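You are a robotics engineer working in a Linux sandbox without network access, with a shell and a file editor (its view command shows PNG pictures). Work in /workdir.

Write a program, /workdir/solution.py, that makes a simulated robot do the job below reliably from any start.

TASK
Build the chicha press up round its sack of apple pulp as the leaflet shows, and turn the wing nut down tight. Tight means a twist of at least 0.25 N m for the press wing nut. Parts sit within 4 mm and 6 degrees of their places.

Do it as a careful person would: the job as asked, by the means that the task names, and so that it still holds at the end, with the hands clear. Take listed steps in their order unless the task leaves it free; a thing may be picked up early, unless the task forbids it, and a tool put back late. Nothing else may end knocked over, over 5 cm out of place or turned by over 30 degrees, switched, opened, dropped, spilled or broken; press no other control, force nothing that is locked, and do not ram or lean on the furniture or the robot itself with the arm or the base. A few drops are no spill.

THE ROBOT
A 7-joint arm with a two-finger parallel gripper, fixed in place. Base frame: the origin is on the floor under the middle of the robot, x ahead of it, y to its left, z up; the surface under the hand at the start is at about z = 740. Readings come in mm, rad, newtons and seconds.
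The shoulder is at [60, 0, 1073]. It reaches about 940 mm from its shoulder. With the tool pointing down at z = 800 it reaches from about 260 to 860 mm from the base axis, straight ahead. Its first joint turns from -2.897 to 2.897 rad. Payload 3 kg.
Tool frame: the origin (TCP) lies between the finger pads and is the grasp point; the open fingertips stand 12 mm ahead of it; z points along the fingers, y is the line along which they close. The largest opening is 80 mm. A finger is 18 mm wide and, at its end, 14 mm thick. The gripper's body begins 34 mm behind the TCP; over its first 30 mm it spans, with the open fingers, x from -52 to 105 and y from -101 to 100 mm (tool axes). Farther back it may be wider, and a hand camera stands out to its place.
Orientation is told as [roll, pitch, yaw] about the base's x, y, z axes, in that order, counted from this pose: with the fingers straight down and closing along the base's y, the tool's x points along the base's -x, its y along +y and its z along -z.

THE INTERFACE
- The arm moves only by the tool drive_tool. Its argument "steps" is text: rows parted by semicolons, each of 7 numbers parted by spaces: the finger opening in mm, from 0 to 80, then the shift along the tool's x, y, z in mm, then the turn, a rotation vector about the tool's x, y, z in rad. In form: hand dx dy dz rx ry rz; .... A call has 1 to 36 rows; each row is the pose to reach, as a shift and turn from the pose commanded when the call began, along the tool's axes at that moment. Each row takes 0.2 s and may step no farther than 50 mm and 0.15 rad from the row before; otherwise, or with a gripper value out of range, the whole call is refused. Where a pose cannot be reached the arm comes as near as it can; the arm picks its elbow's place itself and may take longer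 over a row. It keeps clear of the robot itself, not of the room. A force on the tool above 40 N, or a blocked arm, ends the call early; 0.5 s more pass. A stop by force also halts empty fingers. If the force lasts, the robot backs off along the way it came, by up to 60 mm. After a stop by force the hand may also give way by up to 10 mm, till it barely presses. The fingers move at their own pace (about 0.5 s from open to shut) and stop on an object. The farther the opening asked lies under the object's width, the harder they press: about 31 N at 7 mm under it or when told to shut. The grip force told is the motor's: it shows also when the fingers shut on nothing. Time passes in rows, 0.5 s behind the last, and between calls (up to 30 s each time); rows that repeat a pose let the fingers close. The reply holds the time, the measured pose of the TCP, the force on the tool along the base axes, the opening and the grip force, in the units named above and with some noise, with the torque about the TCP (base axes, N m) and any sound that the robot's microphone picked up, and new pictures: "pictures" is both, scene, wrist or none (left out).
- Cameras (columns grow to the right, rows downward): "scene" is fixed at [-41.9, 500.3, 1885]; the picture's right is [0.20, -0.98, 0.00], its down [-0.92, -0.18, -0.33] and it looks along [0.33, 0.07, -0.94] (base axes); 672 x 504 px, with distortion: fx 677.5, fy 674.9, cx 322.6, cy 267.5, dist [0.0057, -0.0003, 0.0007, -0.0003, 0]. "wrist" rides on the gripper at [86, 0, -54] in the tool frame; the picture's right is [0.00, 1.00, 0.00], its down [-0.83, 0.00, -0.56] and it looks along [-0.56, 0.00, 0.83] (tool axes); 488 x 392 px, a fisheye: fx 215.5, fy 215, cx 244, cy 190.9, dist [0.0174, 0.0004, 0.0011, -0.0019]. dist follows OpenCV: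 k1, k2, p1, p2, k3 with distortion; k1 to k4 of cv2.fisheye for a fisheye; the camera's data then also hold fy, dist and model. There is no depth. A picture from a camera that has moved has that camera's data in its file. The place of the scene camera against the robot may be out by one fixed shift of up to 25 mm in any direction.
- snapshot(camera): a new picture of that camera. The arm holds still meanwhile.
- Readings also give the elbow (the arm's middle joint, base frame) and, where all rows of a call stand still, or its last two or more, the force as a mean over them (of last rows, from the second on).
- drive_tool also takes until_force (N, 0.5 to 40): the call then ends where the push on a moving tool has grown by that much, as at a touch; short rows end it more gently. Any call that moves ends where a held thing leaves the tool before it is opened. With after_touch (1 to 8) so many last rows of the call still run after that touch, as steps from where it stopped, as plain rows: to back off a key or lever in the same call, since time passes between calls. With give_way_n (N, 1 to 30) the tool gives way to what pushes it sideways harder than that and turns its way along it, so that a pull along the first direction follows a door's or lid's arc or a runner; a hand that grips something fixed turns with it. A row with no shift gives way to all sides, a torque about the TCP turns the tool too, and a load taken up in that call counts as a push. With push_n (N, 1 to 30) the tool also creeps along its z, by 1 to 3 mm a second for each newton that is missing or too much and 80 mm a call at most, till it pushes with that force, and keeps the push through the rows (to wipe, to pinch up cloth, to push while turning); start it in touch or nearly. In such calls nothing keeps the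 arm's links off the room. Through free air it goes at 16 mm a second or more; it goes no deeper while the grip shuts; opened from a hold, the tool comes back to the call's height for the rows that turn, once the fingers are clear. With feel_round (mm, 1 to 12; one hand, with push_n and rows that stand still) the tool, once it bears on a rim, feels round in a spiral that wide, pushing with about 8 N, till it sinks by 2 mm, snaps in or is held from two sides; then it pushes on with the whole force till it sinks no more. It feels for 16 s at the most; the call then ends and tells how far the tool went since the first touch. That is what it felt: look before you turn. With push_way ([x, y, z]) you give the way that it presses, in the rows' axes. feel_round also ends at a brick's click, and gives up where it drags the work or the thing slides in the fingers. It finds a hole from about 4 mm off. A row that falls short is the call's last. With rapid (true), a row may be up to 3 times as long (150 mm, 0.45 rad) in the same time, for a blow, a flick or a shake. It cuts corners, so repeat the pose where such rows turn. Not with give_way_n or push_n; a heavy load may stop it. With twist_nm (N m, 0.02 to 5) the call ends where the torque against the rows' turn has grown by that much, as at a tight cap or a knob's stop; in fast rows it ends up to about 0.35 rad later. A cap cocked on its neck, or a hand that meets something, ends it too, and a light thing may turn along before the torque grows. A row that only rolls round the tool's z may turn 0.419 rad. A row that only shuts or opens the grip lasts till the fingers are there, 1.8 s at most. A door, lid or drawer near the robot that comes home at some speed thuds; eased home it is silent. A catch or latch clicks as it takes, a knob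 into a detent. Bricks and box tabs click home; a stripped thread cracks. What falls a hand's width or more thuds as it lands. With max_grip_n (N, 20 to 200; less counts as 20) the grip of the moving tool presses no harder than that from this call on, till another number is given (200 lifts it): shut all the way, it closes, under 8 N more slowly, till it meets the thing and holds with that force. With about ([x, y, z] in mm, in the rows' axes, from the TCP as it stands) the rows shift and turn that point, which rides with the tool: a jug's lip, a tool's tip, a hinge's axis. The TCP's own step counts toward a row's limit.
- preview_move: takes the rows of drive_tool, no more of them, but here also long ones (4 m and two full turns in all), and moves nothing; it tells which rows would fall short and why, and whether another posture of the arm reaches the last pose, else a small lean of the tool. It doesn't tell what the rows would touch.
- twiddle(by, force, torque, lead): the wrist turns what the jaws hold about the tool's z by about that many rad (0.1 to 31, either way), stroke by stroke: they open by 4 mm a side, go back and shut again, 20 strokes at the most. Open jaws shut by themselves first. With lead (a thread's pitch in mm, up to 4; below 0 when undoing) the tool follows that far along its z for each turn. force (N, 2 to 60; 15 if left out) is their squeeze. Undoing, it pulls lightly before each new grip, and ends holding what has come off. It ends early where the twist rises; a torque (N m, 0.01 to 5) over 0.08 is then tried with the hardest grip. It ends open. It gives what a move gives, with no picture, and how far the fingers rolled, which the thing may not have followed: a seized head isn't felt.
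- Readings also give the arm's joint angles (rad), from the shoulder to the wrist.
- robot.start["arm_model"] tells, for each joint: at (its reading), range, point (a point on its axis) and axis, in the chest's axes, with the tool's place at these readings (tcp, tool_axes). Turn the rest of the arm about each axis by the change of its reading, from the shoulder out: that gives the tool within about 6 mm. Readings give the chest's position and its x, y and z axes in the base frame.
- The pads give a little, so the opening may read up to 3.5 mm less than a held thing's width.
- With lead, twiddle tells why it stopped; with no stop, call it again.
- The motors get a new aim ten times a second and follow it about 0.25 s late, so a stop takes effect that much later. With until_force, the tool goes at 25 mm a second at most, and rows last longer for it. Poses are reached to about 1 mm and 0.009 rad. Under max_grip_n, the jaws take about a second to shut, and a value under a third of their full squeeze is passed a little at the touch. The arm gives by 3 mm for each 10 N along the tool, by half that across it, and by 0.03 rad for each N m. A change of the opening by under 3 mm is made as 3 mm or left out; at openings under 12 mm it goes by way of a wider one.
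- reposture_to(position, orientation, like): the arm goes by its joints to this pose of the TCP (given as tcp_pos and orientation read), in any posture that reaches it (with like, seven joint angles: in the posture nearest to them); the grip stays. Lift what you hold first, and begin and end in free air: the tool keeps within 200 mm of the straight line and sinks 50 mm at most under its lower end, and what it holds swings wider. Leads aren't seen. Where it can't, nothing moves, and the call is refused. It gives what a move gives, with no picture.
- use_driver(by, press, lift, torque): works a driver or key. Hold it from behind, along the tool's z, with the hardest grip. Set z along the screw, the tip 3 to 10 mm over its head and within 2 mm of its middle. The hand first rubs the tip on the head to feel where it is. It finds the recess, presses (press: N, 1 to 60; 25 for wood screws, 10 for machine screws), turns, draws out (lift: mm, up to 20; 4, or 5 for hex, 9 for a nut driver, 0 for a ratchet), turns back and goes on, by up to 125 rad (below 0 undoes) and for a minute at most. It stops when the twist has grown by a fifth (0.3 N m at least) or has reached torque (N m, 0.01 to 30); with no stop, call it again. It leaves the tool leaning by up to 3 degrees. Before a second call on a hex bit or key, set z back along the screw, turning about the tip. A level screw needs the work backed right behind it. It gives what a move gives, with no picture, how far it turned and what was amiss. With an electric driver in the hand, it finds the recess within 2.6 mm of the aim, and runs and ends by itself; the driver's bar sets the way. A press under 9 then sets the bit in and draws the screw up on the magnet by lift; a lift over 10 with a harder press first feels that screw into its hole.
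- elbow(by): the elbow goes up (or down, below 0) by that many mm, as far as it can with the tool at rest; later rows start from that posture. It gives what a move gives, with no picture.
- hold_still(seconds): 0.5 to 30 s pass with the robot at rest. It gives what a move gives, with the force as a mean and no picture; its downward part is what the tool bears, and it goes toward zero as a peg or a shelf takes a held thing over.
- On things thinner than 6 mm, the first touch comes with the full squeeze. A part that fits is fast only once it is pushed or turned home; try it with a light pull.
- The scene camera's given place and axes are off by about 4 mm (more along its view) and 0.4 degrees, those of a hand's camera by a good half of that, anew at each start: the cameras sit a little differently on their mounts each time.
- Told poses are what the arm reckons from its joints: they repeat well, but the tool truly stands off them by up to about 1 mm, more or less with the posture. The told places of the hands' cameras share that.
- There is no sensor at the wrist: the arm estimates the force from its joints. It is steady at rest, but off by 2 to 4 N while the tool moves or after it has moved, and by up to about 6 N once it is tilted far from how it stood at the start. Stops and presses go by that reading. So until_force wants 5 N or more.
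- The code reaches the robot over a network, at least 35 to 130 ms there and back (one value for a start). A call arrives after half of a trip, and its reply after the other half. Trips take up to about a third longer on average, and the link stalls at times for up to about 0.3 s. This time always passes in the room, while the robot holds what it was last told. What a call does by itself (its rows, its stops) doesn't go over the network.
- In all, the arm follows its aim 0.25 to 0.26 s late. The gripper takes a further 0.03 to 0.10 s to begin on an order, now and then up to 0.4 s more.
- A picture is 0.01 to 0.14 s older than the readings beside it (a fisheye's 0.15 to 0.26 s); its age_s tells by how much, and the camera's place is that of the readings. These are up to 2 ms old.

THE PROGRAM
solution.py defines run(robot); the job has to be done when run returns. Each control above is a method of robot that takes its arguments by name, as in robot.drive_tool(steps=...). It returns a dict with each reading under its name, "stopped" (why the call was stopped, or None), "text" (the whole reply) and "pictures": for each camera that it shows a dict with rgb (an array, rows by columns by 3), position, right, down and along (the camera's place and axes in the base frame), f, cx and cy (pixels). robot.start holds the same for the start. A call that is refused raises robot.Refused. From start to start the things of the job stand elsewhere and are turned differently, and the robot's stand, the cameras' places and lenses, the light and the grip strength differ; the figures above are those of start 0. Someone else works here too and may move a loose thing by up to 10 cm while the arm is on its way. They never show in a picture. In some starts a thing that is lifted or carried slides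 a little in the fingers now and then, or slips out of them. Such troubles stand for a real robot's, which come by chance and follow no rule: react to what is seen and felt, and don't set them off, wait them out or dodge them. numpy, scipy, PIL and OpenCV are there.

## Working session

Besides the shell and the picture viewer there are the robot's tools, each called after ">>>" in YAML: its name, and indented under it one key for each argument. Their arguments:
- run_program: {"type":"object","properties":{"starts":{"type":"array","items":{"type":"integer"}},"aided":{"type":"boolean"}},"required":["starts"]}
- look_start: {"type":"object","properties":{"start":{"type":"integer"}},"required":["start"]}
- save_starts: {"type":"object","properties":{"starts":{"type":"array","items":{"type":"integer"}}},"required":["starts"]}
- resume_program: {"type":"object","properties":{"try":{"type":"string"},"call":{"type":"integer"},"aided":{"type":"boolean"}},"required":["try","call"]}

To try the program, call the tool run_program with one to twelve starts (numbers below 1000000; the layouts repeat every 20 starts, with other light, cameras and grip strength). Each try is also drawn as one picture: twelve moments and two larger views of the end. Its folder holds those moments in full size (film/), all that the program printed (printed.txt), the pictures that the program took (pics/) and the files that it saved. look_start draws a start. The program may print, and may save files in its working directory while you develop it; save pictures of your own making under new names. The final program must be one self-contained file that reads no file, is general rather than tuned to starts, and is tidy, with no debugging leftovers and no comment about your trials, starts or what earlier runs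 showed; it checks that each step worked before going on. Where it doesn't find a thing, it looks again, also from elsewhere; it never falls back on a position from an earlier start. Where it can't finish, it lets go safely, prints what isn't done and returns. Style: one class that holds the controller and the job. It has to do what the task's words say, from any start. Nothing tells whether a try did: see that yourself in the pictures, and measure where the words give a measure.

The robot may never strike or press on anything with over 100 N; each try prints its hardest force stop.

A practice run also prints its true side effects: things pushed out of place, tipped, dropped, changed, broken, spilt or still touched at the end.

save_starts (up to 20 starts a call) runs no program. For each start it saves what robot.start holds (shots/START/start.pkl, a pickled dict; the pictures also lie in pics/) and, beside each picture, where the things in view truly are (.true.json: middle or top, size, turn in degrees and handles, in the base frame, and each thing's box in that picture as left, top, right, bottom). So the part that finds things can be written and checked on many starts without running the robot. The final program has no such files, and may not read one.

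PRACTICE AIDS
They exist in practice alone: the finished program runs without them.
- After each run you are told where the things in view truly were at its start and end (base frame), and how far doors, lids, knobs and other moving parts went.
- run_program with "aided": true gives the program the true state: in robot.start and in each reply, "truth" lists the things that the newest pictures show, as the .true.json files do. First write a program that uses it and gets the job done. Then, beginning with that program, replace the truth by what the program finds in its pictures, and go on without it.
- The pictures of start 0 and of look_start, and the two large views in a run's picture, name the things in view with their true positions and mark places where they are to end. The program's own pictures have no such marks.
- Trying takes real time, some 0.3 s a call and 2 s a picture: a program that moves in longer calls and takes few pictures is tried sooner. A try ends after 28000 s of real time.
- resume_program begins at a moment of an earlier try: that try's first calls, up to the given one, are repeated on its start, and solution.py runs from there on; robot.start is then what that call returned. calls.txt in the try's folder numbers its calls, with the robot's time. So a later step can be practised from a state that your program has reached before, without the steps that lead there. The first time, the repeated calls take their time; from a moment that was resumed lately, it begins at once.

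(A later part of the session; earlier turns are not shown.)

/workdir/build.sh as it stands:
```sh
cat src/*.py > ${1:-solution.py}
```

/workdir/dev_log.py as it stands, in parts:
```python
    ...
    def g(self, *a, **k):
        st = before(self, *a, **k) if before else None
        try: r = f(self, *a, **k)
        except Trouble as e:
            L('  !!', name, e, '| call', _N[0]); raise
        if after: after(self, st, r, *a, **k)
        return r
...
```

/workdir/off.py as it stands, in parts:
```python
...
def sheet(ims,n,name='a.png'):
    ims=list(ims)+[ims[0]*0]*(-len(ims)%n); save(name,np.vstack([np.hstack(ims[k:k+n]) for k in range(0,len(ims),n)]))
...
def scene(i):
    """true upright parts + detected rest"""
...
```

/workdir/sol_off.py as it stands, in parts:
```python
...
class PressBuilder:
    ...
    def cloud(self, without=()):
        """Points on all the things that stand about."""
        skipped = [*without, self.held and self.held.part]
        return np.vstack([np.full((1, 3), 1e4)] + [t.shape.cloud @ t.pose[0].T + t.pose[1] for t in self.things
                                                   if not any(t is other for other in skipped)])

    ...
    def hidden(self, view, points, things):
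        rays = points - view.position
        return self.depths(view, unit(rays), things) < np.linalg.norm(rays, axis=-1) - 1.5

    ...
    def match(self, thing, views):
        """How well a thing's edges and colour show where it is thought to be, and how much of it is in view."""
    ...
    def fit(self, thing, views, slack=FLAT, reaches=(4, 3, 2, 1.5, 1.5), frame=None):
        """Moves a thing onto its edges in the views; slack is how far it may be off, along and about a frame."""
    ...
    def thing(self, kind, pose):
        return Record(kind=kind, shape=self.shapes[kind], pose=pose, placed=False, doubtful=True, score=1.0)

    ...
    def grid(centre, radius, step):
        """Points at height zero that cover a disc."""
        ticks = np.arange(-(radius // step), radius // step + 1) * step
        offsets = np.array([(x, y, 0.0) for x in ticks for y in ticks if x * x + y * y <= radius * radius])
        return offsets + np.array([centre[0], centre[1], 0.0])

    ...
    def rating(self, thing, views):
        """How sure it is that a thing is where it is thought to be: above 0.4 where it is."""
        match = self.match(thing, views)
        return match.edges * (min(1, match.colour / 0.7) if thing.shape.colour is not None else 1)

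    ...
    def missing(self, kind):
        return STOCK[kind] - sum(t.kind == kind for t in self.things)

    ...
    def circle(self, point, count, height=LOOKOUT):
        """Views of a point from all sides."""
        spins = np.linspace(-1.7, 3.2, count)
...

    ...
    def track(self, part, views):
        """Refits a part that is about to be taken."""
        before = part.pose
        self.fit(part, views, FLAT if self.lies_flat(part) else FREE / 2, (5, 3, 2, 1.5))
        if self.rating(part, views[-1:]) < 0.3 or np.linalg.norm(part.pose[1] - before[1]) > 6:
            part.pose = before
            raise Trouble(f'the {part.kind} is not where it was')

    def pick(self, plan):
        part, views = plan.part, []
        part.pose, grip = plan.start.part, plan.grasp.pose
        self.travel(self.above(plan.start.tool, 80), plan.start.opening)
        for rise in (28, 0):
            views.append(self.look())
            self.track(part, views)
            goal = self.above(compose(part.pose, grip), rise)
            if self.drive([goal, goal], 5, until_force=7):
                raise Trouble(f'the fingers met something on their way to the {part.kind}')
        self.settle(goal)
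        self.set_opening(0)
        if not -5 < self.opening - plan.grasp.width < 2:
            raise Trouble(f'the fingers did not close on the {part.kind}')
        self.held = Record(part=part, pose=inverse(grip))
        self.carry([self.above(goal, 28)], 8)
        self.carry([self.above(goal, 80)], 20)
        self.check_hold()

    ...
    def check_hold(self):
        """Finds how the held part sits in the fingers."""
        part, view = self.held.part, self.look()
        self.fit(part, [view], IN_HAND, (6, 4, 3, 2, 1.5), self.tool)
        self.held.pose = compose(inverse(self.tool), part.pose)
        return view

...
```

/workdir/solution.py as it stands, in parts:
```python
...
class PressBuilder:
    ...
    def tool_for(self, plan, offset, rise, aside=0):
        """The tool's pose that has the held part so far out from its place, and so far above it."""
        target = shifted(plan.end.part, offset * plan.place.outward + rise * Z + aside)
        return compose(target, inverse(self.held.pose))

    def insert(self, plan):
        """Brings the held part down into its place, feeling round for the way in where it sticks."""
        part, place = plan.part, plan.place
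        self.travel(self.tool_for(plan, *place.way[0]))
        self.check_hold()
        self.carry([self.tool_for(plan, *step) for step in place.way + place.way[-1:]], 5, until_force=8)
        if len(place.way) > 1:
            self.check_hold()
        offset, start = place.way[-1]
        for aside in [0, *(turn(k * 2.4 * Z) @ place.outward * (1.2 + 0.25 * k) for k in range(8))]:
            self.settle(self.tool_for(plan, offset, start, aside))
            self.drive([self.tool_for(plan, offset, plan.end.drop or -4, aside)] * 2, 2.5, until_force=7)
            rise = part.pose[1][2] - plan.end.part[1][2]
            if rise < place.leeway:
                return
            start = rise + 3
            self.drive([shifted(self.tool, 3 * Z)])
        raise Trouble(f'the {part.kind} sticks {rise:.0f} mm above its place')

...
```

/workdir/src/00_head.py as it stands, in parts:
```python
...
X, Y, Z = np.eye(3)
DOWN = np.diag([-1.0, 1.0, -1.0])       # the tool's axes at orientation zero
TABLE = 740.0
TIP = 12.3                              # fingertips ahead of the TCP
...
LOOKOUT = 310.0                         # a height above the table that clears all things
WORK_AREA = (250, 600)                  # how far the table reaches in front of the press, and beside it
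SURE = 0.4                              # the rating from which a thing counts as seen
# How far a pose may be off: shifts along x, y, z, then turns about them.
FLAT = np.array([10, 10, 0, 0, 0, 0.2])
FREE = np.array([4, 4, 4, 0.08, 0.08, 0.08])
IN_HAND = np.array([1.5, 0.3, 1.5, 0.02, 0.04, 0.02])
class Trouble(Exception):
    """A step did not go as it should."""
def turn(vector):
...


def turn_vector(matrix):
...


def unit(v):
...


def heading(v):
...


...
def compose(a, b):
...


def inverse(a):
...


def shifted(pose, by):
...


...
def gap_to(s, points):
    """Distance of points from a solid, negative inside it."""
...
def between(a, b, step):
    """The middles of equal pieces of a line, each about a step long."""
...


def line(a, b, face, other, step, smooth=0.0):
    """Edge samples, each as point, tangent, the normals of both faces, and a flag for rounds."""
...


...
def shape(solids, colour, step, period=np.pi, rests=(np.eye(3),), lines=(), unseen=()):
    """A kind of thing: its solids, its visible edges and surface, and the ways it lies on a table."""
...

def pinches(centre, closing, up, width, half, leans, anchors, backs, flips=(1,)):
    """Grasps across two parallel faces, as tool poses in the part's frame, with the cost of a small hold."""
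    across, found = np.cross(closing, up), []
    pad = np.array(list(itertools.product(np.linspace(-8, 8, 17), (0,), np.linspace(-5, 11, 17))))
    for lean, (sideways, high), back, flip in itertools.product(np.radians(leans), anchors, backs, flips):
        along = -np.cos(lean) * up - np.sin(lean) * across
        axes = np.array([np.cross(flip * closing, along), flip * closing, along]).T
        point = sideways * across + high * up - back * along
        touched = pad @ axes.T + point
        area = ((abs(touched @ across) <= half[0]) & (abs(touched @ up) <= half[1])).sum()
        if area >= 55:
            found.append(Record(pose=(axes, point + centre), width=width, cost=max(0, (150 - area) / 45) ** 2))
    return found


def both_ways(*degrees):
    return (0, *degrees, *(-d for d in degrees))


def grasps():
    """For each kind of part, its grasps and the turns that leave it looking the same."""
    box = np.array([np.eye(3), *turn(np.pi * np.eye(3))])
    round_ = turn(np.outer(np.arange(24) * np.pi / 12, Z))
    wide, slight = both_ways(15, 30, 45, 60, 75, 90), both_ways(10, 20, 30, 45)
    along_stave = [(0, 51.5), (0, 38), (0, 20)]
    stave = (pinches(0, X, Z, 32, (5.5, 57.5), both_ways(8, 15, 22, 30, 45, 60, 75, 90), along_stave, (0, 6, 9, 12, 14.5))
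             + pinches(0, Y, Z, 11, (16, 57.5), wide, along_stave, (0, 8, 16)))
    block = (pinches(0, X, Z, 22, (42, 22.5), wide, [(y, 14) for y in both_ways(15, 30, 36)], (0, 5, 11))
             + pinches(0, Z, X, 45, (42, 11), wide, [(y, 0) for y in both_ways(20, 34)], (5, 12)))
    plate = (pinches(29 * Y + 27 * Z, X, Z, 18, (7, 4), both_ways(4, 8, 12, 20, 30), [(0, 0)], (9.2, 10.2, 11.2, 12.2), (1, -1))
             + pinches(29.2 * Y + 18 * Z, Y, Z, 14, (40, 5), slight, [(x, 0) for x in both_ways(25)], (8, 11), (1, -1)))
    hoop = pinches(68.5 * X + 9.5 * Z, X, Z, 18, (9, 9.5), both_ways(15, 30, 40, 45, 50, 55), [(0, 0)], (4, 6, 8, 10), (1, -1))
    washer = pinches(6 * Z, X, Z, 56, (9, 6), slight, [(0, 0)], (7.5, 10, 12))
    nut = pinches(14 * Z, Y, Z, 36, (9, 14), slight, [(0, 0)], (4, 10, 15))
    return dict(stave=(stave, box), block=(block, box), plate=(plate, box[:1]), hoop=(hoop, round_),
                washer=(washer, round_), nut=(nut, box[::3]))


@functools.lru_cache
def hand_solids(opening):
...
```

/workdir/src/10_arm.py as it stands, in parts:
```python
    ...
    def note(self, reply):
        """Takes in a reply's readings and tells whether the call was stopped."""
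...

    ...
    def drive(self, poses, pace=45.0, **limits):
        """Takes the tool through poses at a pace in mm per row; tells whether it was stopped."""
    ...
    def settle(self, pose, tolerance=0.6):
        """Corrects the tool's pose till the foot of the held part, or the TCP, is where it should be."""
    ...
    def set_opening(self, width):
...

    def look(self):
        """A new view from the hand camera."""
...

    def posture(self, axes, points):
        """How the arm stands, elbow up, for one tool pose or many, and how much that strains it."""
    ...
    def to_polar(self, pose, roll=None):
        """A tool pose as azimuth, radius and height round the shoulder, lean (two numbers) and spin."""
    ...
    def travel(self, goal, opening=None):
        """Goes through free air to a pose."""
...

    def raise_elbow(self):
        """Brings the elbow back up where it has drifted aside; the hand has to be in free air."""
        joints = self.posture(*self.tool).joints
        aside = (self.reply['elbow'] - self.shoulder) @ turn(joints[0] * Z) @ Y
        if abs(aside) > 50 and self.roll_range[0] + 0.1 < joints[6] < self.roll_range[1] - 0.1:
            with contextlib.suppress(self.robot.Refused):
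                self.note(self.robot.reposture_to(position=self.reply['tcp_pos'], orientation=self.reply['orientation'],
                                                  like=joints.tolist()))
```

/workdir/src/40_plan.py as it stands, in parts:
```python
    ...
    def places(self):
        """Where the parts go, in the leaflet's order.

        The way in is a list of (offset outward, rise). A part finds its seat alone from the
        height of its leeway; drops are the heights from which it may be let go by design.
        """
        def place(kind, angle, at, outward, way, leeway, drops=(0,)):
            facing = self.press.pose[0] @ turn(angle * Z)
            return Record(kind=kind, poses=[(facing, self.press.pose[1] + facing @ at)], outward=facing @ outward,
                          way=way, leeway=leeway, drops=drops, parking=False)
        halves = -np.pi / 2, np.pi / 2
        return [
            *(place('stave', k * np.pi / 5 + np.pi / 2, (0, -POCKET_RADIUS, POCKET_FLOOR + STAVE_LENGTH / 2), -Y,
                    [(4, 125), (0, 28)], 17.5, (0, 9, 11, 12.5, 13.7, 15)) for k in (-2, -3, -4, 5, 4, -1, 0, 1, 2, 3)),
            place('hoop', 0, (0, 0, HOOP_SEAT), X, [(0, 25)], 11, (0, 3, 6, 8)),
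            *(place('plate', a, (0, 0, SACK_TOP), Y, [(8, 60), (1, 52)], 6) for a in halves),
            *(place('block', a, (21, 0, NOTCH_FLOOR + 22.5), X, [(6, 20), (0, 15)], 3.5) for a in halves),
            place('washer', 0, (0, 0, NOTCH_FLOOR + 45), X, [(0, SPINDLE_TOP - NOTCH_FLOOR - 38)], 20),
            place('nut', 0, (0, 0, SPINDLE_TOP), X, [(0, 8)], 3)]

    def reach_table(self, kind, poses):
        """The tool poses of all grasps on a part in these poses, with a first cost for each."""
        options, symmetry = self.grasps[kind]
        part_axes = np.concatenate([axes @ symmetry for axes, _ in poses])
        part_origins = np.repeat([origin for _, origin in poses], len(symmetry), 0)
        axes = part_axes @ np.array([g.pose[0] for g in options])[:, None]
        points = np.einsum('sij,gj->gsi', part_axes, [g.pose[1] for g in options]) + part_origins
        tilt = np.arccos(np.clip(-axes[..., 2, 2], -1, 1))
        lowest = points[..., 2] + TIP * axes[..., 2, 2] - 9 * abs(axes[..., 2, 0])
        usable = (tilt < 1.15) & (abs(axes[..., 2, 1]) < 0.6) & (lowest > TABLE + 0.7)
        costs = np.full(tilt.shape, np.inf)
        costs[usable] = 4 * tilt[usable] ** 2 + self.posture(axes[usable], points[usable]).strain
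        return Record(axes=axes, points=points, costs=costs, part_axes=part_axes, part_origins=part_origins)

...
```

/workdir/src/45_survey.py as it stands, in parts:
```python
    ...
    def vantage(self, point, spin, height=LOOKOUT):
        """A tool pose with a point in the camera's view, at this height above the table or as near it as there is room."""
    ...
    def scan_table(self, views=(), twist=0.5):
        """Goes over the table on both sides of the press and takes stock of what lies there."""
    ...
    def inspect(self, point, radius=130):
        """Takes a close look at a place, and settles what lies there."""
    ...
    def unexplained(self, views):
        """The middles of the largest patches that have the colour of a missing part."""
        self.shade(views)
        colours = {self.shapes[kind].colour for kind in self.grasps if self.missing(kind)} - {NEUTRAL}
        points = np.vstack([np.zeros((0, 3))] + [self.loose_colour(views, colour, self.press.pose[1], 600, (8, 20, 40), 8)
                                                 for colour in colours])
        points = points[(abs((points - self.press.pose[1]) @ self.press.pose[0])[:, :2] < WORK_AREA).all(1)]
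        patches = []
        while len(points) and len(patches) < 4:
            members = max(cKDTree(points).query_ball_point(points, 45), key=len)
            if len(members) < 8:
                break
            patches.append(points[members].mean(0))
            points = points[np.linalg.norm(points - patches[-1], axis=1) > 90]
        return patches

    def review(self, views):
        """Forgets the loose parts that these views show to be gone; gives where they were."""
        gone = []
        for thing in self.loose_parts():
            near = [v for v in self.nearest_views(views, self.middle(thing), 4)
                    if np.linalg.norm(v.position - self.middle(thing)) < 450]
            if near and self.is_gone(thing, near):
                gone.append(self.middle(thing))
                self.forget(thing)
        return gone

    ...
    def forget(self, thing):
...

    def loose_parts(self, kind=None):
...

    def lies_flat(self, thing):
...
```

```bash
cd /workdir && cat >> off.py <<'E'
def top(b,size=260,k=.75,label=''):
    P=b.press.pose; n=int(2*size*k); im=np.full((n,n,3),235,np.uint8)
    col=dict(press=(200,60,60),rack=(200,200,150),stave=(210,140,20),block=(120,50,20),plate=(230,190,60),hoop=(50,50,50),washer=(90,120,200),nut=(255,0,120),leaflet=(180,180,180))
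    f=lambda p:(int(n/2+p[1]*k),int(n/2+p[0]*k))
    pts=[(p[2],f(p),col[t.kind]) for t in b.things for p in ((t.shape.cloud@t.pose[0].T+t.pose[1])-P[1])@P[0]]
    for z,q,c in sorted(pts): cv2.circle(im,q,2,tuple(int(x*(1-z/400)) for x in c),-1)
    s=(b.shoulder-P[1])@P[0]; cv2.line(im,f(unit(s*[1,1,0])*200),f(unit(s*[1,1,0])*260),(0,160,0),2); cv2.putText(im,label,(5,20),0,.6,(0,0,0),2); cv2.rectangle(im,(0,0),(n-1,n-1),(0,0,0))
    return im
E
python - <<'E'
from off import *
sheet([top(scene(i),label=str(i)) for i in (0,2,4,5,8,9,10,11,12,13,14,15)],4)
E
```

```text
(no output)
```

View /workdir/v/a.png

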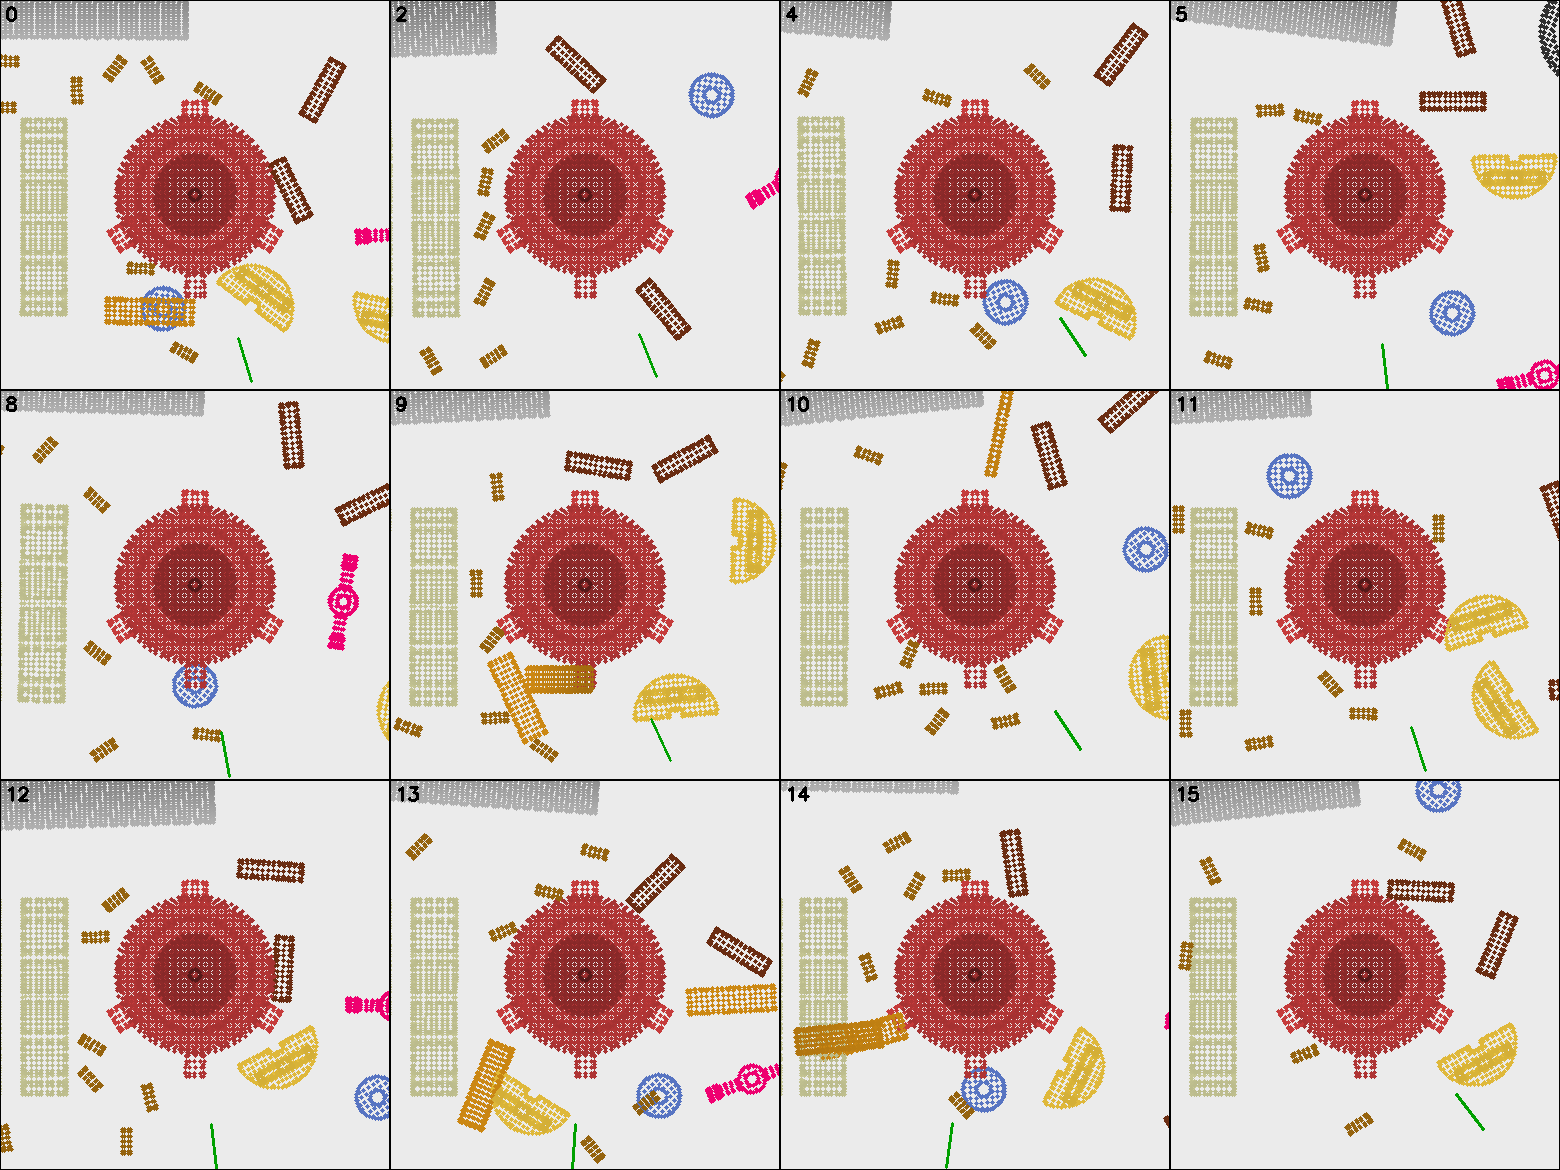

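```bash
cd /workdir && python - <<'E'
p='src/00_head.py'; s=open(p).read()
a=s.index('def pinches('); b=s.index('def both_ways')
s=s[:a]+'''def pinches(centre, closing, up, width, half, leans, anchors, backs, flips=(1,), cost=0.0):
    """Grasps across two parallel faces, as tool poses in the part's frame, with the cost of a small hold."""
    across, found = np.cross(closing, up), []
    pad = np.array(list(itertools.product(np.linspace(-8, 8, 17), (0,), np.linspace(-5, 11, 17))))
    for lean, (sideways, high), back, flip in itertools.product(np.radians(leans), anchors, backs, flips):
        along = -np.cos(lean) * up - np.sin(lean) * across
        axes = np.array([np.cross(flip * closing, along), flip * closing, along]).T
        point = sideways * across + high * up - back * along
        touched = pad @ axes.T + point
        area = ((abs(touched @ across) <= half[0]) & (abs(touched @ up) <= half[1])).sum()
        if area >= 55:
            found.append(Record(pose=(axes, point + centre), width=width, cost=cost + max(0, (150 - area) / 45) ** 2))
    return found


'''+s[b:]
a=s.index('    washer = pinches('); b=s.index('@functools.lru_cache')
s=s[:a]+'''    washer = (pinches(6 * Z, X, Z, 56, (9, 6), both_ways(10, 20), [(0, 0)], (8.2, 9.5, 11))
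              + pinches(6 * Z, X, Z, 56, (9, 6), both_ways(30, 45, 55)[1:], [(0, 2), (0, 3.5), (0, 5)], (9,), cost=2))
    nut = pinches(14 * Z, Y, Z, 36, (9, 14), (0,), [(0, 0)], (2, 7))
    for skew in np.radians(both_ways(20, 35)):
        nut += pinches(14 * Z, turn(skew * Z) @ Y, Z, 36, (9, 14), slight, [(0, 0)], (6, 14), cost=AWKWARD)
    return dict(stave=(stave, box), block=(block, box), plate=(plate, box[:1]), hoop=(hoop, round_),
                washer=(washer, round_), nut=(nut, box[::3]))


'''+s[b:]
s=s.replace("SURE = 0.4 ","AWKWARD = 14                            # the cost from which a part is better set down and taken anew\nSURE = 0.4 ")
open(p,'w').write(s)

p='src/40_plan.py'; s=open(p).read()
a=s.index('    def reach_table')
s=s[:a]+'''    def reach_table(self, kind, options, poses):
        """The tool poses of these grasps on a part in these poses, with a first cost for each."""
        symmetry = self.grasps[kind][1]
        part_axes = np.concatenate([axes @ symmetry for axes, _ in poses])
        part_origins = np.repeat([origin for _, origin in poses], len(symmetry), 0)
        axes = part_axes @ np.array([g.pose[0] for g in options])[:, None]
        points = np.einsum('sij,gj->gsi', part_axes, [g.pose[1] for g in options]) + part_origins
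        tilt = np.arccos(np.clip(-axes[..., 2, 2], -1, 1))
        usable = (tilt < 1.15) & (abs(axes[..., 2, 1]) < 0.8)
        costs = np.full(tilt.shape, np.inf)
        costs[usable] = 4 * tilt[usable] ** 2 + self.posture(axes[usable], points[usable]).strain
        lowest = points[..., 2] + TIP * axes[..., 2, 2] - 9 * abs(axes[..., 2, 0]) - TABLE
        return Record(axes=axes, points=points, costs=costs, lowest=lowest, options=options,
                      part_axes=part_axes, part_origins=part_origins)

    @staticmethod
    def above(pose, rise):
        """A tool pose raised, at first along the steepest way that open fingers come off a part."""
        closing = pose[0][:, 1]
        return shifted(pose, min(rise, 28) * unit(Z - closing[2] * closing) + max(rise - 28, 0) * Z)

    def tightness(self, pose, opening, cloud, ease=0.0):
        """The cost of the gaps that the hand keeps at a pose and on its way up from there."""
        cloud = cloud[np.linalg.norm(cloud - pose[1], axis=1) < 420]
        least = np.inf
        for rises in ((0,), (12, 28, 50, 80)):
            swept = np.vstack([cloud + pose[1] - self.above(pose, rise)[1] for rise in rises])
            least = np.minimum(least, self.room(pose, opening, swept))
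            if least[0] < 0.75 - ease or least[1] < 2 - ease:
                return np.inf
        return 0.4 * max(0, 4 - least[0]) + 3 * max(0, 0.75 - least[0]) + 0.3 * max(0, 9 - least[1])

    def blindness(self, tool, part, pose):
        """The share of a part, in this pose, that other things hide from the hand camera."""
        points = part.shape.skin[:16, :3] @ pose[0].T + pose[1]
        camera = Record(position=compose(tool, self.lens)[1])
        return self.hidden(camera, points, [t for t in self.things if t is not part]).mean()

    def best_stance(self, part, table, index, cloud, spreads, drops, limit, ease=0.0):
        """The cheapest way to have the hand at one grasp of a part: tool pose, part pose, opening and drop."""
        best, width = Record(cost=np.inf), table.options[index].width
        for k in np.argsort(table.costs[index]):
            tool, pose = (table.axes[index, k], table.points[index, k]), (table.part_axes[k], table.part_origins[k])
            if table.costs[index, k] >= min(best.cost, limit):
                break
            if table.lowest[index, k] + max(drops) < 1.5 - ease:
                continue
            least = table.costs[index, k] + 8 * self.blindness(shifted(tool, 25 * Z), part, shifted(pose, 25 * Z)) ** 2
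            for (rank, spread), drop in itertools.product(enumerate(spreads), drops):
                cost = least + 0.8 * rank + 0.01 * drop ** 2
                if cost < min(best.cost, limit):
                    cost += self.tightness(shifted(tool, drop * Z), width + spread, cloud, ease)
                    if cost < min(best.cost, limit):
                        best = Record(cost=cost, tool=tool, part=pose, opening=width + spread, drop=drop)
        return best

    def plan(self, part, place, limit):
        """The cheapest grasp that can take a part from where it is to a place, or None."""
        options = self.grasps[part.kind][0]
        pick, put = (self.reach_table(part.kind, options, poses) for poses in ([part.pose], place.poses))
        bounds = np.array([g.cost for g in options]) + pick.costs.min(1) + put.costs.min(1)
        with_part, without_part, best = self.cloud(), self.cloud([part]), None
        for index in np.argsort(bounds):
            if bounds[index] >= limit:
                break
            grasp = options[index]
            spare = limit - grasp.cost
            start = self.best_stance(part, pick, index, with_part, (13, 7), (0,), spare - put.costs[index].min())
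            end = self.best_stance(part, put, index, without_part, (5,), place.drops, spare - start.cost)
            if start.cost + end.cost < spare:
                limit = grasp.cost + start.cost + end.cost
                best = Record(part=part, place=place, grasp=grasp, start=start, end=end, cost=limit)
        return best

    def stance_with_held(self, place):
        """How to have the held part at a place, as it now sits in the fingers; None where that can't be done."""
        part, grasp = self.held.part, Record(pose=inverse(self.held.pose), width=self.held.width)
        table = self.reach_table(part.kind, [grasp], place.poses)
        end = self.best_stance(part, table, 0, self.cloud(), (5,), place.drops, 2 * AWKWARD, 1.5)
        return end if np.isfinite(end.cost) else None

    def points_on(self, thing):
        return thing.shape.cloud @ thing.pose[0].T + thing.pose[1]

    def from_press(self, points):
        return np.linalg.norm((points - self.press.pose[1])[..., :2], axis=-1)

    def lying_on(self, part):
        """The loose parts that lie on this one or over it."""
        found = []
        for other in self.loose_parts():
            if other is not part and np.linalg.norm(other.pose[1] - part.pose[1]) < 200:
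                local = (self.points_on(other)[:, None] - np.outer(np.arange(8, 60, 6), Z) - part.pose[1]) @ part.pose[0]
                if min(gap_to(s, local).min() for s in part.shape.solids) < -1.4 and self.middle(other)[2] > self.middle(part)[2]:
                    found.append(other)
        return found

    def open_spot(self, part):
        """A point on the table, among those seen to bear things, where a part can be taken with ease."""
        hull = cv2.convexHull(np.array(self.seen_on_table, np.float32))
        cells = self.grid(self.press.pose[1], 600, 20)
        cells = cells[[cv2.pointPolygonTest(hull, (x, y), True) > 10 for x, y, _ in cells]]
        cloud = self.cloud([part])
        room = cKDTree(cloud[:, :2]).query(cells[:, :2])[0]
        tall = cKDTree(cloud[cloud[:, 2] > TABLE + 70, :2]).query(cells[:, :2])[0]
        radius = np.linalg.norm(cells[:, :2] - self.shoulder[:2], axis=1)
        merit = (np.minimum(room - part.shape.span, 40) * 2 + np.minimum(tall, 190) * 0.5 - abs(radius - 560) * 0.15
                 - np.linalg.norm(cells[:, :2] - part.pose[1][:2], axis=1) * 0.03)
        return cells[merit.argmax()]

    def parkings(self, part, place):
        """Ways to set a part down in the open, those first from which it is easiest to bring to its place."""
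        spot = self.open_spot(part)
        azimuth = heading(spot - self.shoulder)
        now = abs(part.pose[0][2]).argmax()
        for rest in sorted(part.shape.rests, key=lambda rest: (rest[2, 2] < 0.5, abs(rest[2]).argmax() == now)):
            if rest[2, 2] > 0.5:
                spin = azimuth + heading(place.poses[0][0][:, 0]) - heading(place.poses[0][1] - self.shoulder)
            else:
                spin = azimuth - heading(rest[:, part.shape.long_axis])
            for spins in ([spin], spin + np.arange(1, 12) * np.pi / 6):
                poses = [(axes, np.r_[(spot - axes @ part.shape.middle)[:2], TABLE - (part.shape.cloud @ axes[2]).min()])
                         for axes in turn(np.outer(spins, Z)) @ rest]
                yield Record(kind=part.kind, poses=poses, outward=X, way=[(0, 15)], leeway=4, drops=(0,), parking=True)

    def plan_shove(self, part):
        """Where the shut fingers start and end to push a part farther out into the open, or None."""
        others, everything, body, centre = self.cloud([part]), self.cloud(), self.points_on(part), self.middle(part)
        tree = cKDTree(others)
        tall = cKDTree(others[others[:, 2] > TABLE + 40, :2])
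        least = min(6, tree.query(body)[0].min() - 1.5)
        pushes = []
        for direction in turn(np.outer(np.arange(24) * np.pi / 12, Z)) @ X:
            for length in range(10, 111, 10):
                moved = centre + length * direction
                if tree.query(body + length * direction)[0].min() < least or not self.in_work_area(moved, 60):
                    break
                gain = tall.query(moved[:2])[0] - tall.query(centre[:2])[0] + 0.25 * length
                gain += 15 * abs(direction @ part.pose[0][:, part.shape.long_axis]) ** 8
                if length >= 40:
                    pushes.append((gain, length, direction))
        outward = unit((centre - self.press.pose[1]) * (1, 1, 0))
        leans = [np.zeros(3)] + [tilt * np.cross(Z, turn(swing * Z) @ outward) for tilt in (0.4, 0.6, 0.8) for swing in (0, 0.6, -0.6)]
        tried = []
        for _, length, direction in sorted(pushes, key=lambda push: -push[0]):
            if any(direction is other for other in tried):
                continue
            tried.append(direction)
            stances = []
            for lean, quarter in itertools.product(leans, range(4)):
                axes = turn(lean) @ turn((heading(direction) + quarter * np.pi / 2) * Z) @ DOWN
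                tip = TABLE + np.clip(0.3 * (centre[2] - TABLE), 3, 10)
                start = axes, np.r_[centre[:2], tip - TIP * axes[2, 2] + 9 * abs(axes[2, 0]) + 14.5 * abs(axes[2, 1])]
                start = shifted(start, -TIP * axes[:, 2] * (1, 1, 0))
                for back in range(0, 130, 5):
                    if self.tightness(shifted(start, -back * direction), 0, body, -4) < np.inf:
                        break
                start, end = shifted(start, -back * direction), shifted(start, (length + 8 - back) * direction)
                cost = self.posture(*start).strain + self.posture(*end).strain + lean @ lean
                if cost < 4:
                    cost += self.tightness(start, 0, everything, -2) + self.tightness(end, 0, others, -2)
                if cost < 8 and min(min(self.room((axes, p), 0, others)) for p in between(start[1], end[1], 20)) > 3:
                    stances.append((cost, len(stances), start, end))
            if stances:
                return min(stances)[2:]
        return None
'''
s=s.replace("17.5, (0, 9, 11, 12.5, 13.7, 15))","18, (0, 9, 11, 12.5, 13.7, 15, 16.5))")
open(p,'w').write(s)

p='src/45_survey.py'; s=open(p).read()
s=s.replace("points = points[(abs((points - self.press.pose[1]) @ self.press.pose[0])[:, :2] < WORK_AREA).all(1)]","points = points[self.in_work_area(points)]")
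s=s.replace('''    def review(self, views):''','''    def in_work_area(self, points, margin=0):
        return (abs((points - self.press.pose[1]) @ self.press.pose[0])[..., :2] + margin < WORK_AREA).all(-1)

    def review(self, views):''')
open(p,'w').write(s)
E
cat > src/50_job.py <<'E'

    # ------------------------------------------------------------------ handling parts

    def track(self, part, views):
        """Refits a part that is about to be taken."""
        before = part.pose
        self.fit(part, views, FLAT if self.lies_flat(part) else FREE / 2, (5, 3, 2, 1.5))
        if self.rating(part, views[-1:]) < 0.3 or np.linalg.norm(part.pose[1] - before[1]) > 6:
            self.forget(part)
            raise Trouble(f'the {part.kind} is not where it was')

    def pick(self, plan):
        part, grip, views = plan.part, plan.grasp.pose, []
        part.pose = plan.start.part
        self.travel(self.above(plan.start.tool, 80), plan.start.opening)
        for rise in (28, 0):
            views.append(self.look())
            self.track(part, views)
            goal = self.above(compose(part.pose, grip), rise)
            if self.drive([goal, goal], 5, until_force=7):
                raise Trouble(f'the fingers met something on their way to the {part.kind}')
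        self.settle(goal)
        self.set_opening(0)
        if not -5 < self.opening - plan.grasp.width < 2:
            self.set_opening(plan.start.opening)
            raise Trouble(f'the fingers did not close on the {part.kind}')
        self.held = Record(part=part, pose=inverse(grip), width=plan.grasp.width)
        self.carry([self.above(goal, 28), self.above(goal, 80)], 14)
        self.check_hold()

    def carry(self, poses, pace, **limits):
        if self.drive(poses, pace, **limits):
            raise Trouble(f'the {self.held.part.kind} did not get through ({self.reply["stopped"]})')

    def still_holds(self):
        return self.opening > self.held.width - 6

    def check_hold(self):
        """Finds how the held part sits in the fingers."""
        if not self.still_holds():
            raise Trouble(f'the {self.held.part.kind} slipped out of the fingers')
        part, view = self.held.part, self.look()
        before, tries = part.pose, []
        for reaches in ((4, 3, 2, 1.5), (14, 10, 7, 5, 3, 2, 1.5)):
            part.pose = before
            self.fit(part, [view], IN_HAND, reaches, self.tool)
            tries.append((self.match(part, [view]).edges - 0.03 * len(tries), part.pose))
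        part.pose = max(tries, key=lambda entry: entry[0])[1]
        self.held.pose = compose(inverse(self.tool), part.pose)
        return view

    def tool_for(self, place, end, offset, rise, aside=0):
        """The tool's pose that has the held part so far out from its place, and so far above it."""
        return compose(shifted(end.part, offset * place.outward + rise * Z + aside), inverse(self.held.pose))

    def insert(self, place, end):
        """Brings the held part down into a place, feeling round for the way in where it sticks."""
        part = self.held.part
        self.travel(self.tool_for(place, end, *place.way[0]))
        self.check_hold()
        if len(place.way) > 1:
            self.carry([self.tool_for(place, end, *step) for step in place.way + place.way[-1:]], 5, until_force=8)
            self.check_hold()
        offset, start = place.way[-1]
        for aside in [0, *(turn(k * 2.4 * Z) @ place.outward * (1.2 + 0.25 * k) for k in range(8))]:
            self.settle(self.tool_for(place, end, offset, start, aside))
            self.drive([self.tool_for(place, end, offset, end.drop or -4, aside)] * 2, 2.5, until_force=7)
            rise = part.pose[1][2] - end.part[1][2]
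            if rise < place.leeway:
                return
            start = rise + 3
            self.carry([shifted(self.tool, 3 * Z)], 5)
            self.check_hold()
        raise Trouble(f'the {part.kind} sticks {rise:.0f} mm above its place')

    def put(self, place):
        """Puts the held part in a place; tells whether its hold allowed that."""
        end = self.stance_with_held(place)
        if end is None:
            return False
        part = self.held.part
        self.insert(place, end)
        self.held, part.pose = None, end.part
        self.set_opening(end.opening)
        self.drive([self.above(self.tool, 28), self.above(self.tool, 50)], 14)
        return True

    def set_aside(self, place):
        """Sets the held part down in the open."""
        if not any(self.put(parking) for parking in self.parkings(self.held.part, place)):
            raise Trouble(f'there is no way to set the {self.held.part.kind} down')

    def check_seat(self, part):
        """Makes sure that a part sits where it was put."""
        pose, middle = part.pose, self.middle(part)
        for closer in (False, True):
            views = self.circle(middle, 4, 255) if closer else [self.look()]
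            part.pose = pose
            self.fit(part, views, FREE / 2, (5, 3, 2, 1.5))
            seen = self.match(part, views).edges > 0.3
            if (seen and np.linalg.norm(self.middle(part) - middle) < 3.5
                    and np.linalg.norm(turn_vector(part.pose[0] @ pose[0].T)) < 0.08):
                part.pose, part.placed = pose, True
                return
        if not seen:
            self.forget(part)
        raise Trouble(f'the {part.kind} does not sit in its place')

    def shove(self, part):
        """Pushes a part that the fingers can't get round out into the open."""
        stroke = self.plan_shove(part)
        if stroke is None:
            raise Trouble(f'the {part.kind} can be neither taken nor pushed free')
        start, end = stroke
        self.travel(self.above(start, 80), 0)
        self.track(part, [self.look()])
        if self.drive([self.above(start, 28), start], 5, until_force=7):
            raise Trouble(f'the fingers met something beside the {part.kind}')
        self.drive([end], 5, until_force=10)
        self.forget(part)
        self.drive([shifted(self.tool, 6 * unit(start[1] - end[1]))], 5)
        self.back_off()
        self.inspect(self.middle(part) + 0.8 * (end[1] - start[1]), 150)

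    def back_off(self):
        self.drive([self.above(self.tool, 28), self.above(self.tool, np.clip(TABLE + LOOKOUT - self.tool[1][2], 28, 110))], 14)

    def recover(self, place):
        """After a mishap, gets the hand free and empty, and takes stock again."""
        point = np.r_[self.tool[1][:2], TABLE + 30]
        if self.held and not self.still_holds():
            self.forget(self.held.part)
            self.held = None
        self.back_off()
        if self.held:
            self.set_aside(place)
        self.inspect(point, 220)

    # ------------------------------------------------------------------ the job

    def candidates(self, place):
        """The parts to move next: those in the way on the press, else those of the place's kind."""
        def rank(part):
            return abs(part.pose[0][2, 2]) < 0.95, self.from_press(self.middle(part))
        if self.missing(place.kind):
            self.scan_table(twist=self.random.uniform(-1.5, 1.5))
        parts = sorted(self.loose_parts(place.kind), key=rank)
        strays = [part for part in self.loose_parts() if (self.from_press(self.points_on(part)) < 78).any()]
        return strays or [part for part in parts if not self.lying_on(part)] or [
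            other for part in parts for other in self.lying_on(part)]

    def attempt(self, place, limit):
        """Brings a part to a place, or at least to where it is easier to take; tells whether the place is filled."""
        parts = self.candidates(place)
        if not parts:
            raise Trouble(f'no {place.kind} is to be found')
        plans = itertools.chain((self.plan(part, place, limit) for part in parts if part.kind == place.kind),
                                (self.plan(part, parking, 2 * AWKWARD) for part in parts for parking in self.parkings(part, place)))
        plan = next(filter(None, plans), None)
        if plan is None:
            self.shove(parts[0])
            return False
        self.pick(plan)
        if not self.put(plan.place):
            self.set_aside(place)
            return False
        if plan.place is place:
            self.check_seat(plan.part)
        return plan.part.placed

    def fill(self, place):
        """Gets a part into a place, whatever comes in between."""
        upset = False
        for count in range(12):
            try:
                if upset:
                    self.recover(place)
                upset = False
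                self.rest_arm()
                if self.attempt(place, AWKWARD + 3 * count):
                    return
            except Trouble as trouble:
                print(f'Trying again: {trouble}.')
                upset = True
        raise Trouble(f'a {place.kind} could not be put in its place')

    def rest_arm(self):
        """Brings the elbow back up, high above the table, where it has drifted aside."""
        joints = self.posture(*self.tool).joints
        if abs((self.reply['elbow'] - self.shoulder) @ turn(joints[0] * Z) @ Y) < 60:
            return
        self.travel(self.vantage(self.tool[1], np.clip(self.to_polar(self.tool, self.joints[6])[5], -1.5, 3)))
        with contextlib.suppress(self.robot.Refused):
            self.note(self.robot.reposture_to(position=self.reply['tcp_pos'], orientation=self.reply['orientation'],
                                              like=self.posture(*self.tool).joints.tolist()))
E
python - <<'E'
p='/workdir/src/10_arm.py'; s=open(p).read()
s=s[:s.index('    def raise_elbow')]
open(p,'w').write(s)
E
cat > t10.py <<'E'
from off import *
tl=lambda p: np.degrees(np.arccos(min(1,-p[0][2,2])))
for i in map(int,sys.argv[1:]):
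    b=scene(i); t=time.time(); out=[]; b.scan_table=lambda **k:None
    for pl in b.places():
      for n in range(6):
        parts=b.candidates(pl)
        if not parts: out.append(pl.kind+':none'); break
        plans=itertools.chain((b.plan(x,pl,AWKWARD+3*n) for x in parts if x.kind==pl.kind),(b.plan(x,q,2*AWKWARD) for x in parts for q in b.parkings(x,pl)))
        p=next(filter(None,plans),None)
        if p is None:
            x=parts[0]; t1=time.time(); s=b.plan_shove(x)
            if s is None: out.append(x.kind+' STUCK'); x.pose=pl.poses[0]; x.placed=True; break
            d=s[1][1]-s[0][1]; out.append('%s SHOVE(%s tilt %d %.0fs)'%(x.kind,(d@b.press.pose[0])[:2].round(),tl(s[0][0:1]),time.time()-t1)); x.pose=shifted(x.pose,d-8*unit(d)); continue
        x=p.part; x.pose=p.end.part
        if p.place is pl:
            x.placed=True; out.append('%s%.0f(t%d)'%(pl.kind[0],p.cost,tl(p.end.tool)) if p.cost>7 or n else '.'); break
        out.append('%s PARK(%.0f t%d,%d z%.0f)'%(x.kind,p.cost,tl(p.start.tool),tl(p.end.tool),abs(x.pose[0][2,2])))
    print(i,'%.0fs'%(time.time()-t),' '.join(out),flush=True)
E
export OMP_NUM_THREADS=1 OPENBLAS_NUM_THREADS=1; (python t10.py 0 8 9 4 > v/p1.txt 2>&1 &) ; sleep 3; (python t10.py 12 13 14 10 > v/p2.txt 2>&1 &); sleep 420; cat v/p1.txt v/p2.txt
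```

```text
0 106s . . . . . . . . . s10(t59) . p11(t0) plate PARK(2 t10,10 z1) p5(t8) . block SHOVE([114.  30.] tilt 22 12s) b2(t0) . .
8 84s . . . . . . . . . . . . . . . washer STUCK nut PARK(14 t1,0 z1) n0(t0)
9 108s . . . . . . s10(t45) . stave PARK(6 t43,0 z1) s3(t8) stave PARK(4 t0,0 z0) stave PARK(10 t30,59 z1) s3(t8) . . . . block SHOVE([-20. -75.] tilt 22 6s) block STUCK . .
4 106s . . . . . . . . . . . . . . . washer SHOVE([-34.  59.] tilt 22 11s) washer STUCK .
12 115s . . . . . . . . . . . . plate PARK(6 t0,0 z1) p5(t8) . block SHOVE([114.  30.] tilt 22 22s) b3(t0) . .
13 75s . . . . . . . . stave PARK(2 t9,0 z0) stave PARK(6 t0,0 z0) stave PARK(13 t29,59 z1) s3(t8) stave PARK(10 t29,59 z1) s3(t8) . . plate PARK(10 t8,7 z1) p5(t8) . . . .
14 78s . . . . . . . . . stave PARK(3 t3,0 z0) stave PARK(3 t0,0 z0) stave PARK(3 t0,0 z0) stave PARK(3 t0,0 z0) stave PARK(3 t0,0 z0) stave PARK(3 t0,0 z0) . . . . . . .
10 55s . . . . . . . . . stave PARK(1 t0,0 z0) stave PARK(0 t0,0 z0) stave PARK(0 t0,0 z0) stave PARK(0 t0,0 z0) stave PARK(0 t0,0 z0) stave PARK(0 t0,0 z0) . p10(t11) p9(t7) . . . nut PARK(15 t19,19 z1) n1(t0)
```

```bash
cd /workdir && export OMP_NUM_THREADS=1 OPENBLAS_NUM_THREADS=1; cat > t16.py <<'E'
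from off import *
m=cam.start(0)['arm_model']; print(m['range'],m['at'],m['point'],m['axis'])
def built(i,kind):
    b=scene(i)
    for pl in b.places():
        if pl.kind==kind: return b,pl
        x=b.loose_parts(pl.kind)[0]; x.pose=pl.poses[0]; x.placed=True
if __name__=='__main__':
  for i in (8,4):
    b,pl=built(i,'washer'); x=b.loose_parts('washer')[0]; out=unit((x.pose[1]-b.press.pose[1])*[1,1,0]); print(i,np.linalg.norm((x.pose[1]-b.shoulder)[:2]))
    for tilt in (0,.3,.5,.6,.8,.95):
      for sp in (0,np.pi):
        axes=turn(tilt*np.cross(Z,out))@turn((heading(out)+sp)*Z)@DOWN; p=axes,x.pose[1]+17*Z; q=b.posture(*p)
        print(tilt,round(sp),q.strain,q.joints,q.reach.round(),np.round(b.room(p,69,b.cloud()),1))
E
python t16.py
```

```text
[[-2.86234, 2.86234], [-1.72788, 1.72788], [-2.86234, 2.86234], [0.10472, 3.03687], [-2.86234, 2.86234], [-0.57596, 3.12414], [-3.64774, 2.07694]] [0.83147, -0.23108, 0.03822, 2.18777, 0.00942, 1.18421, 0.86516] [[60.0, 0.0, 0.0], [60.0, 0.0, 0.0], [11.2, -53.5, 307.6], [63.0, 7.9, 326.5], [313.2, 302.8, 258.4], [313.2, 302.8, 258.4], [370.4, 369.9, 151.4]] [[0.0, 0.0, 1.0], [-0.7389, 0.6738, 0.0], [-0.1544, -0.1693, 0.9734], [-0.7634, 0.6459, -0.0088], [0.6009, 0.7051, -0.3765], [-0.7611, 0.6486, 0.0], [0.0005, 0.0005, -1.0]]
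8 464.42437489864807
0 0 2.384320082415648 [ 1.03  0.45  0.    2.47 -0.    0.22 -2.91] 392.0 [  6.5 -12. ]
0 3 2.3843200824156368 [1.03 0.45 0.   2.47 0.   0.22 0.23] 392.0 [ 6.5 -4. ]
0.3 0 inf [ 1.01  0.59  0.    2.1  -2.91  0.17 -0.04] 495.0 [  5.1 -12. ]
0.3 3 inf [ 1.01  0.59  0.    2.1  -2.91  0.17 -3.18] 495.0 [5.1 0.1]
0.5 0 inf [ 0.98  0.5   0.    2.29 -2.66  0.17 -0.31] 444.0 [ 4.4 -6.8]
0.5 3 inf [ 0.98  0.5   0.    2.29 -2.66  0.17 -3.45] 444.0 [4.4 2.6]
0.6 0 inf [ 1.01  0.48  0.    2.35 -2.73  0.3  -0.22] 427.0 [4.3 1.8]
0.6 3 inf [ 1.01  0.48  0.    2.35 -2.73  0.3  -3.36] 427.0 [ 4.3 -3.3]
0.8 0 inf [ 1.06  0.45  0.    2.47 -2.8   0.59 -0.1 ] 393.0 [ 4.5 10.5]
0.8 3 inf [ 1.06  0.45  0.    2.47 -2.8   0.59 -3.24] 393.0 [  4.5 -26.7]
0.95 0 inf [ 1.09  0.47  0.    2.54 -2.82  0.82 -0.05] 371.0 [5.  3.4]
0.95 3 inf [ 1.09  0.47  0.    2.54 -2.82  0.82 -3.2 ] 371.0 [  5.  -43.1]
4 429.08856894585296
0 0 3.8952659540986065 [ 0.71  0.41  0.    2.58  0.    0.15 -2.7 ] 358.0 [  6.5 -11.6]
0 3 3.8952659540986065 [0.71 0.41 0.   2.58 0.   0.15 0.44] 358.0 [ 6.5 -4. ]
0.3 0 inf [ 0.67  0.52  0.    2.25 -2.68  0.15 -0.08] 456.0 [ 5.1 -9.2]
0.3 3 inf [ 0.67  0.52  0.    2.25 -2.68  0.15 -3.23] 456.0 [ 5.1 10. ]
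0.5 0 inf [ 0.66  0.43  0.    2.43 -2.4   0.27 -0.37] 402.0 [4.4 3.3]
0.5 3 inf [ 0.66  0.43  0.    2.43 -2.4   0.27 -3.52] 402.0 [4.4 8.8]
0.6 0 inf [ 0.7   0.42  0.    2.48 -2.47  0.39 -0.27] 389.0 [ 4.3 13.3]
0.6 3 inf [ 0.7   0.42  0.    2.48 -2.47  0.39 -3.41] 389.0 [ 4.3 -3.3]
0.8 0 inf [ 0.79  0.41  0.    2.57 -2.53  0.66 -0.13] 363.0 [ 4.5 13.5]
0.8 3 inf [ 0.79  0.41  0.    2.57 -2.53  0.66 -3.27] 363.0 [  4.5 -26.7]
0.95 0 inf [ 0.85  0.44  0.    2.62 -2.53  0.88 -0.06] 347.0 [5.  3.4]
0.95 3 inf [ 0.85  0.44  0.    2.62 -2.53  0.88 -3.2 ] 347.0 [  5.  -43.1]
```

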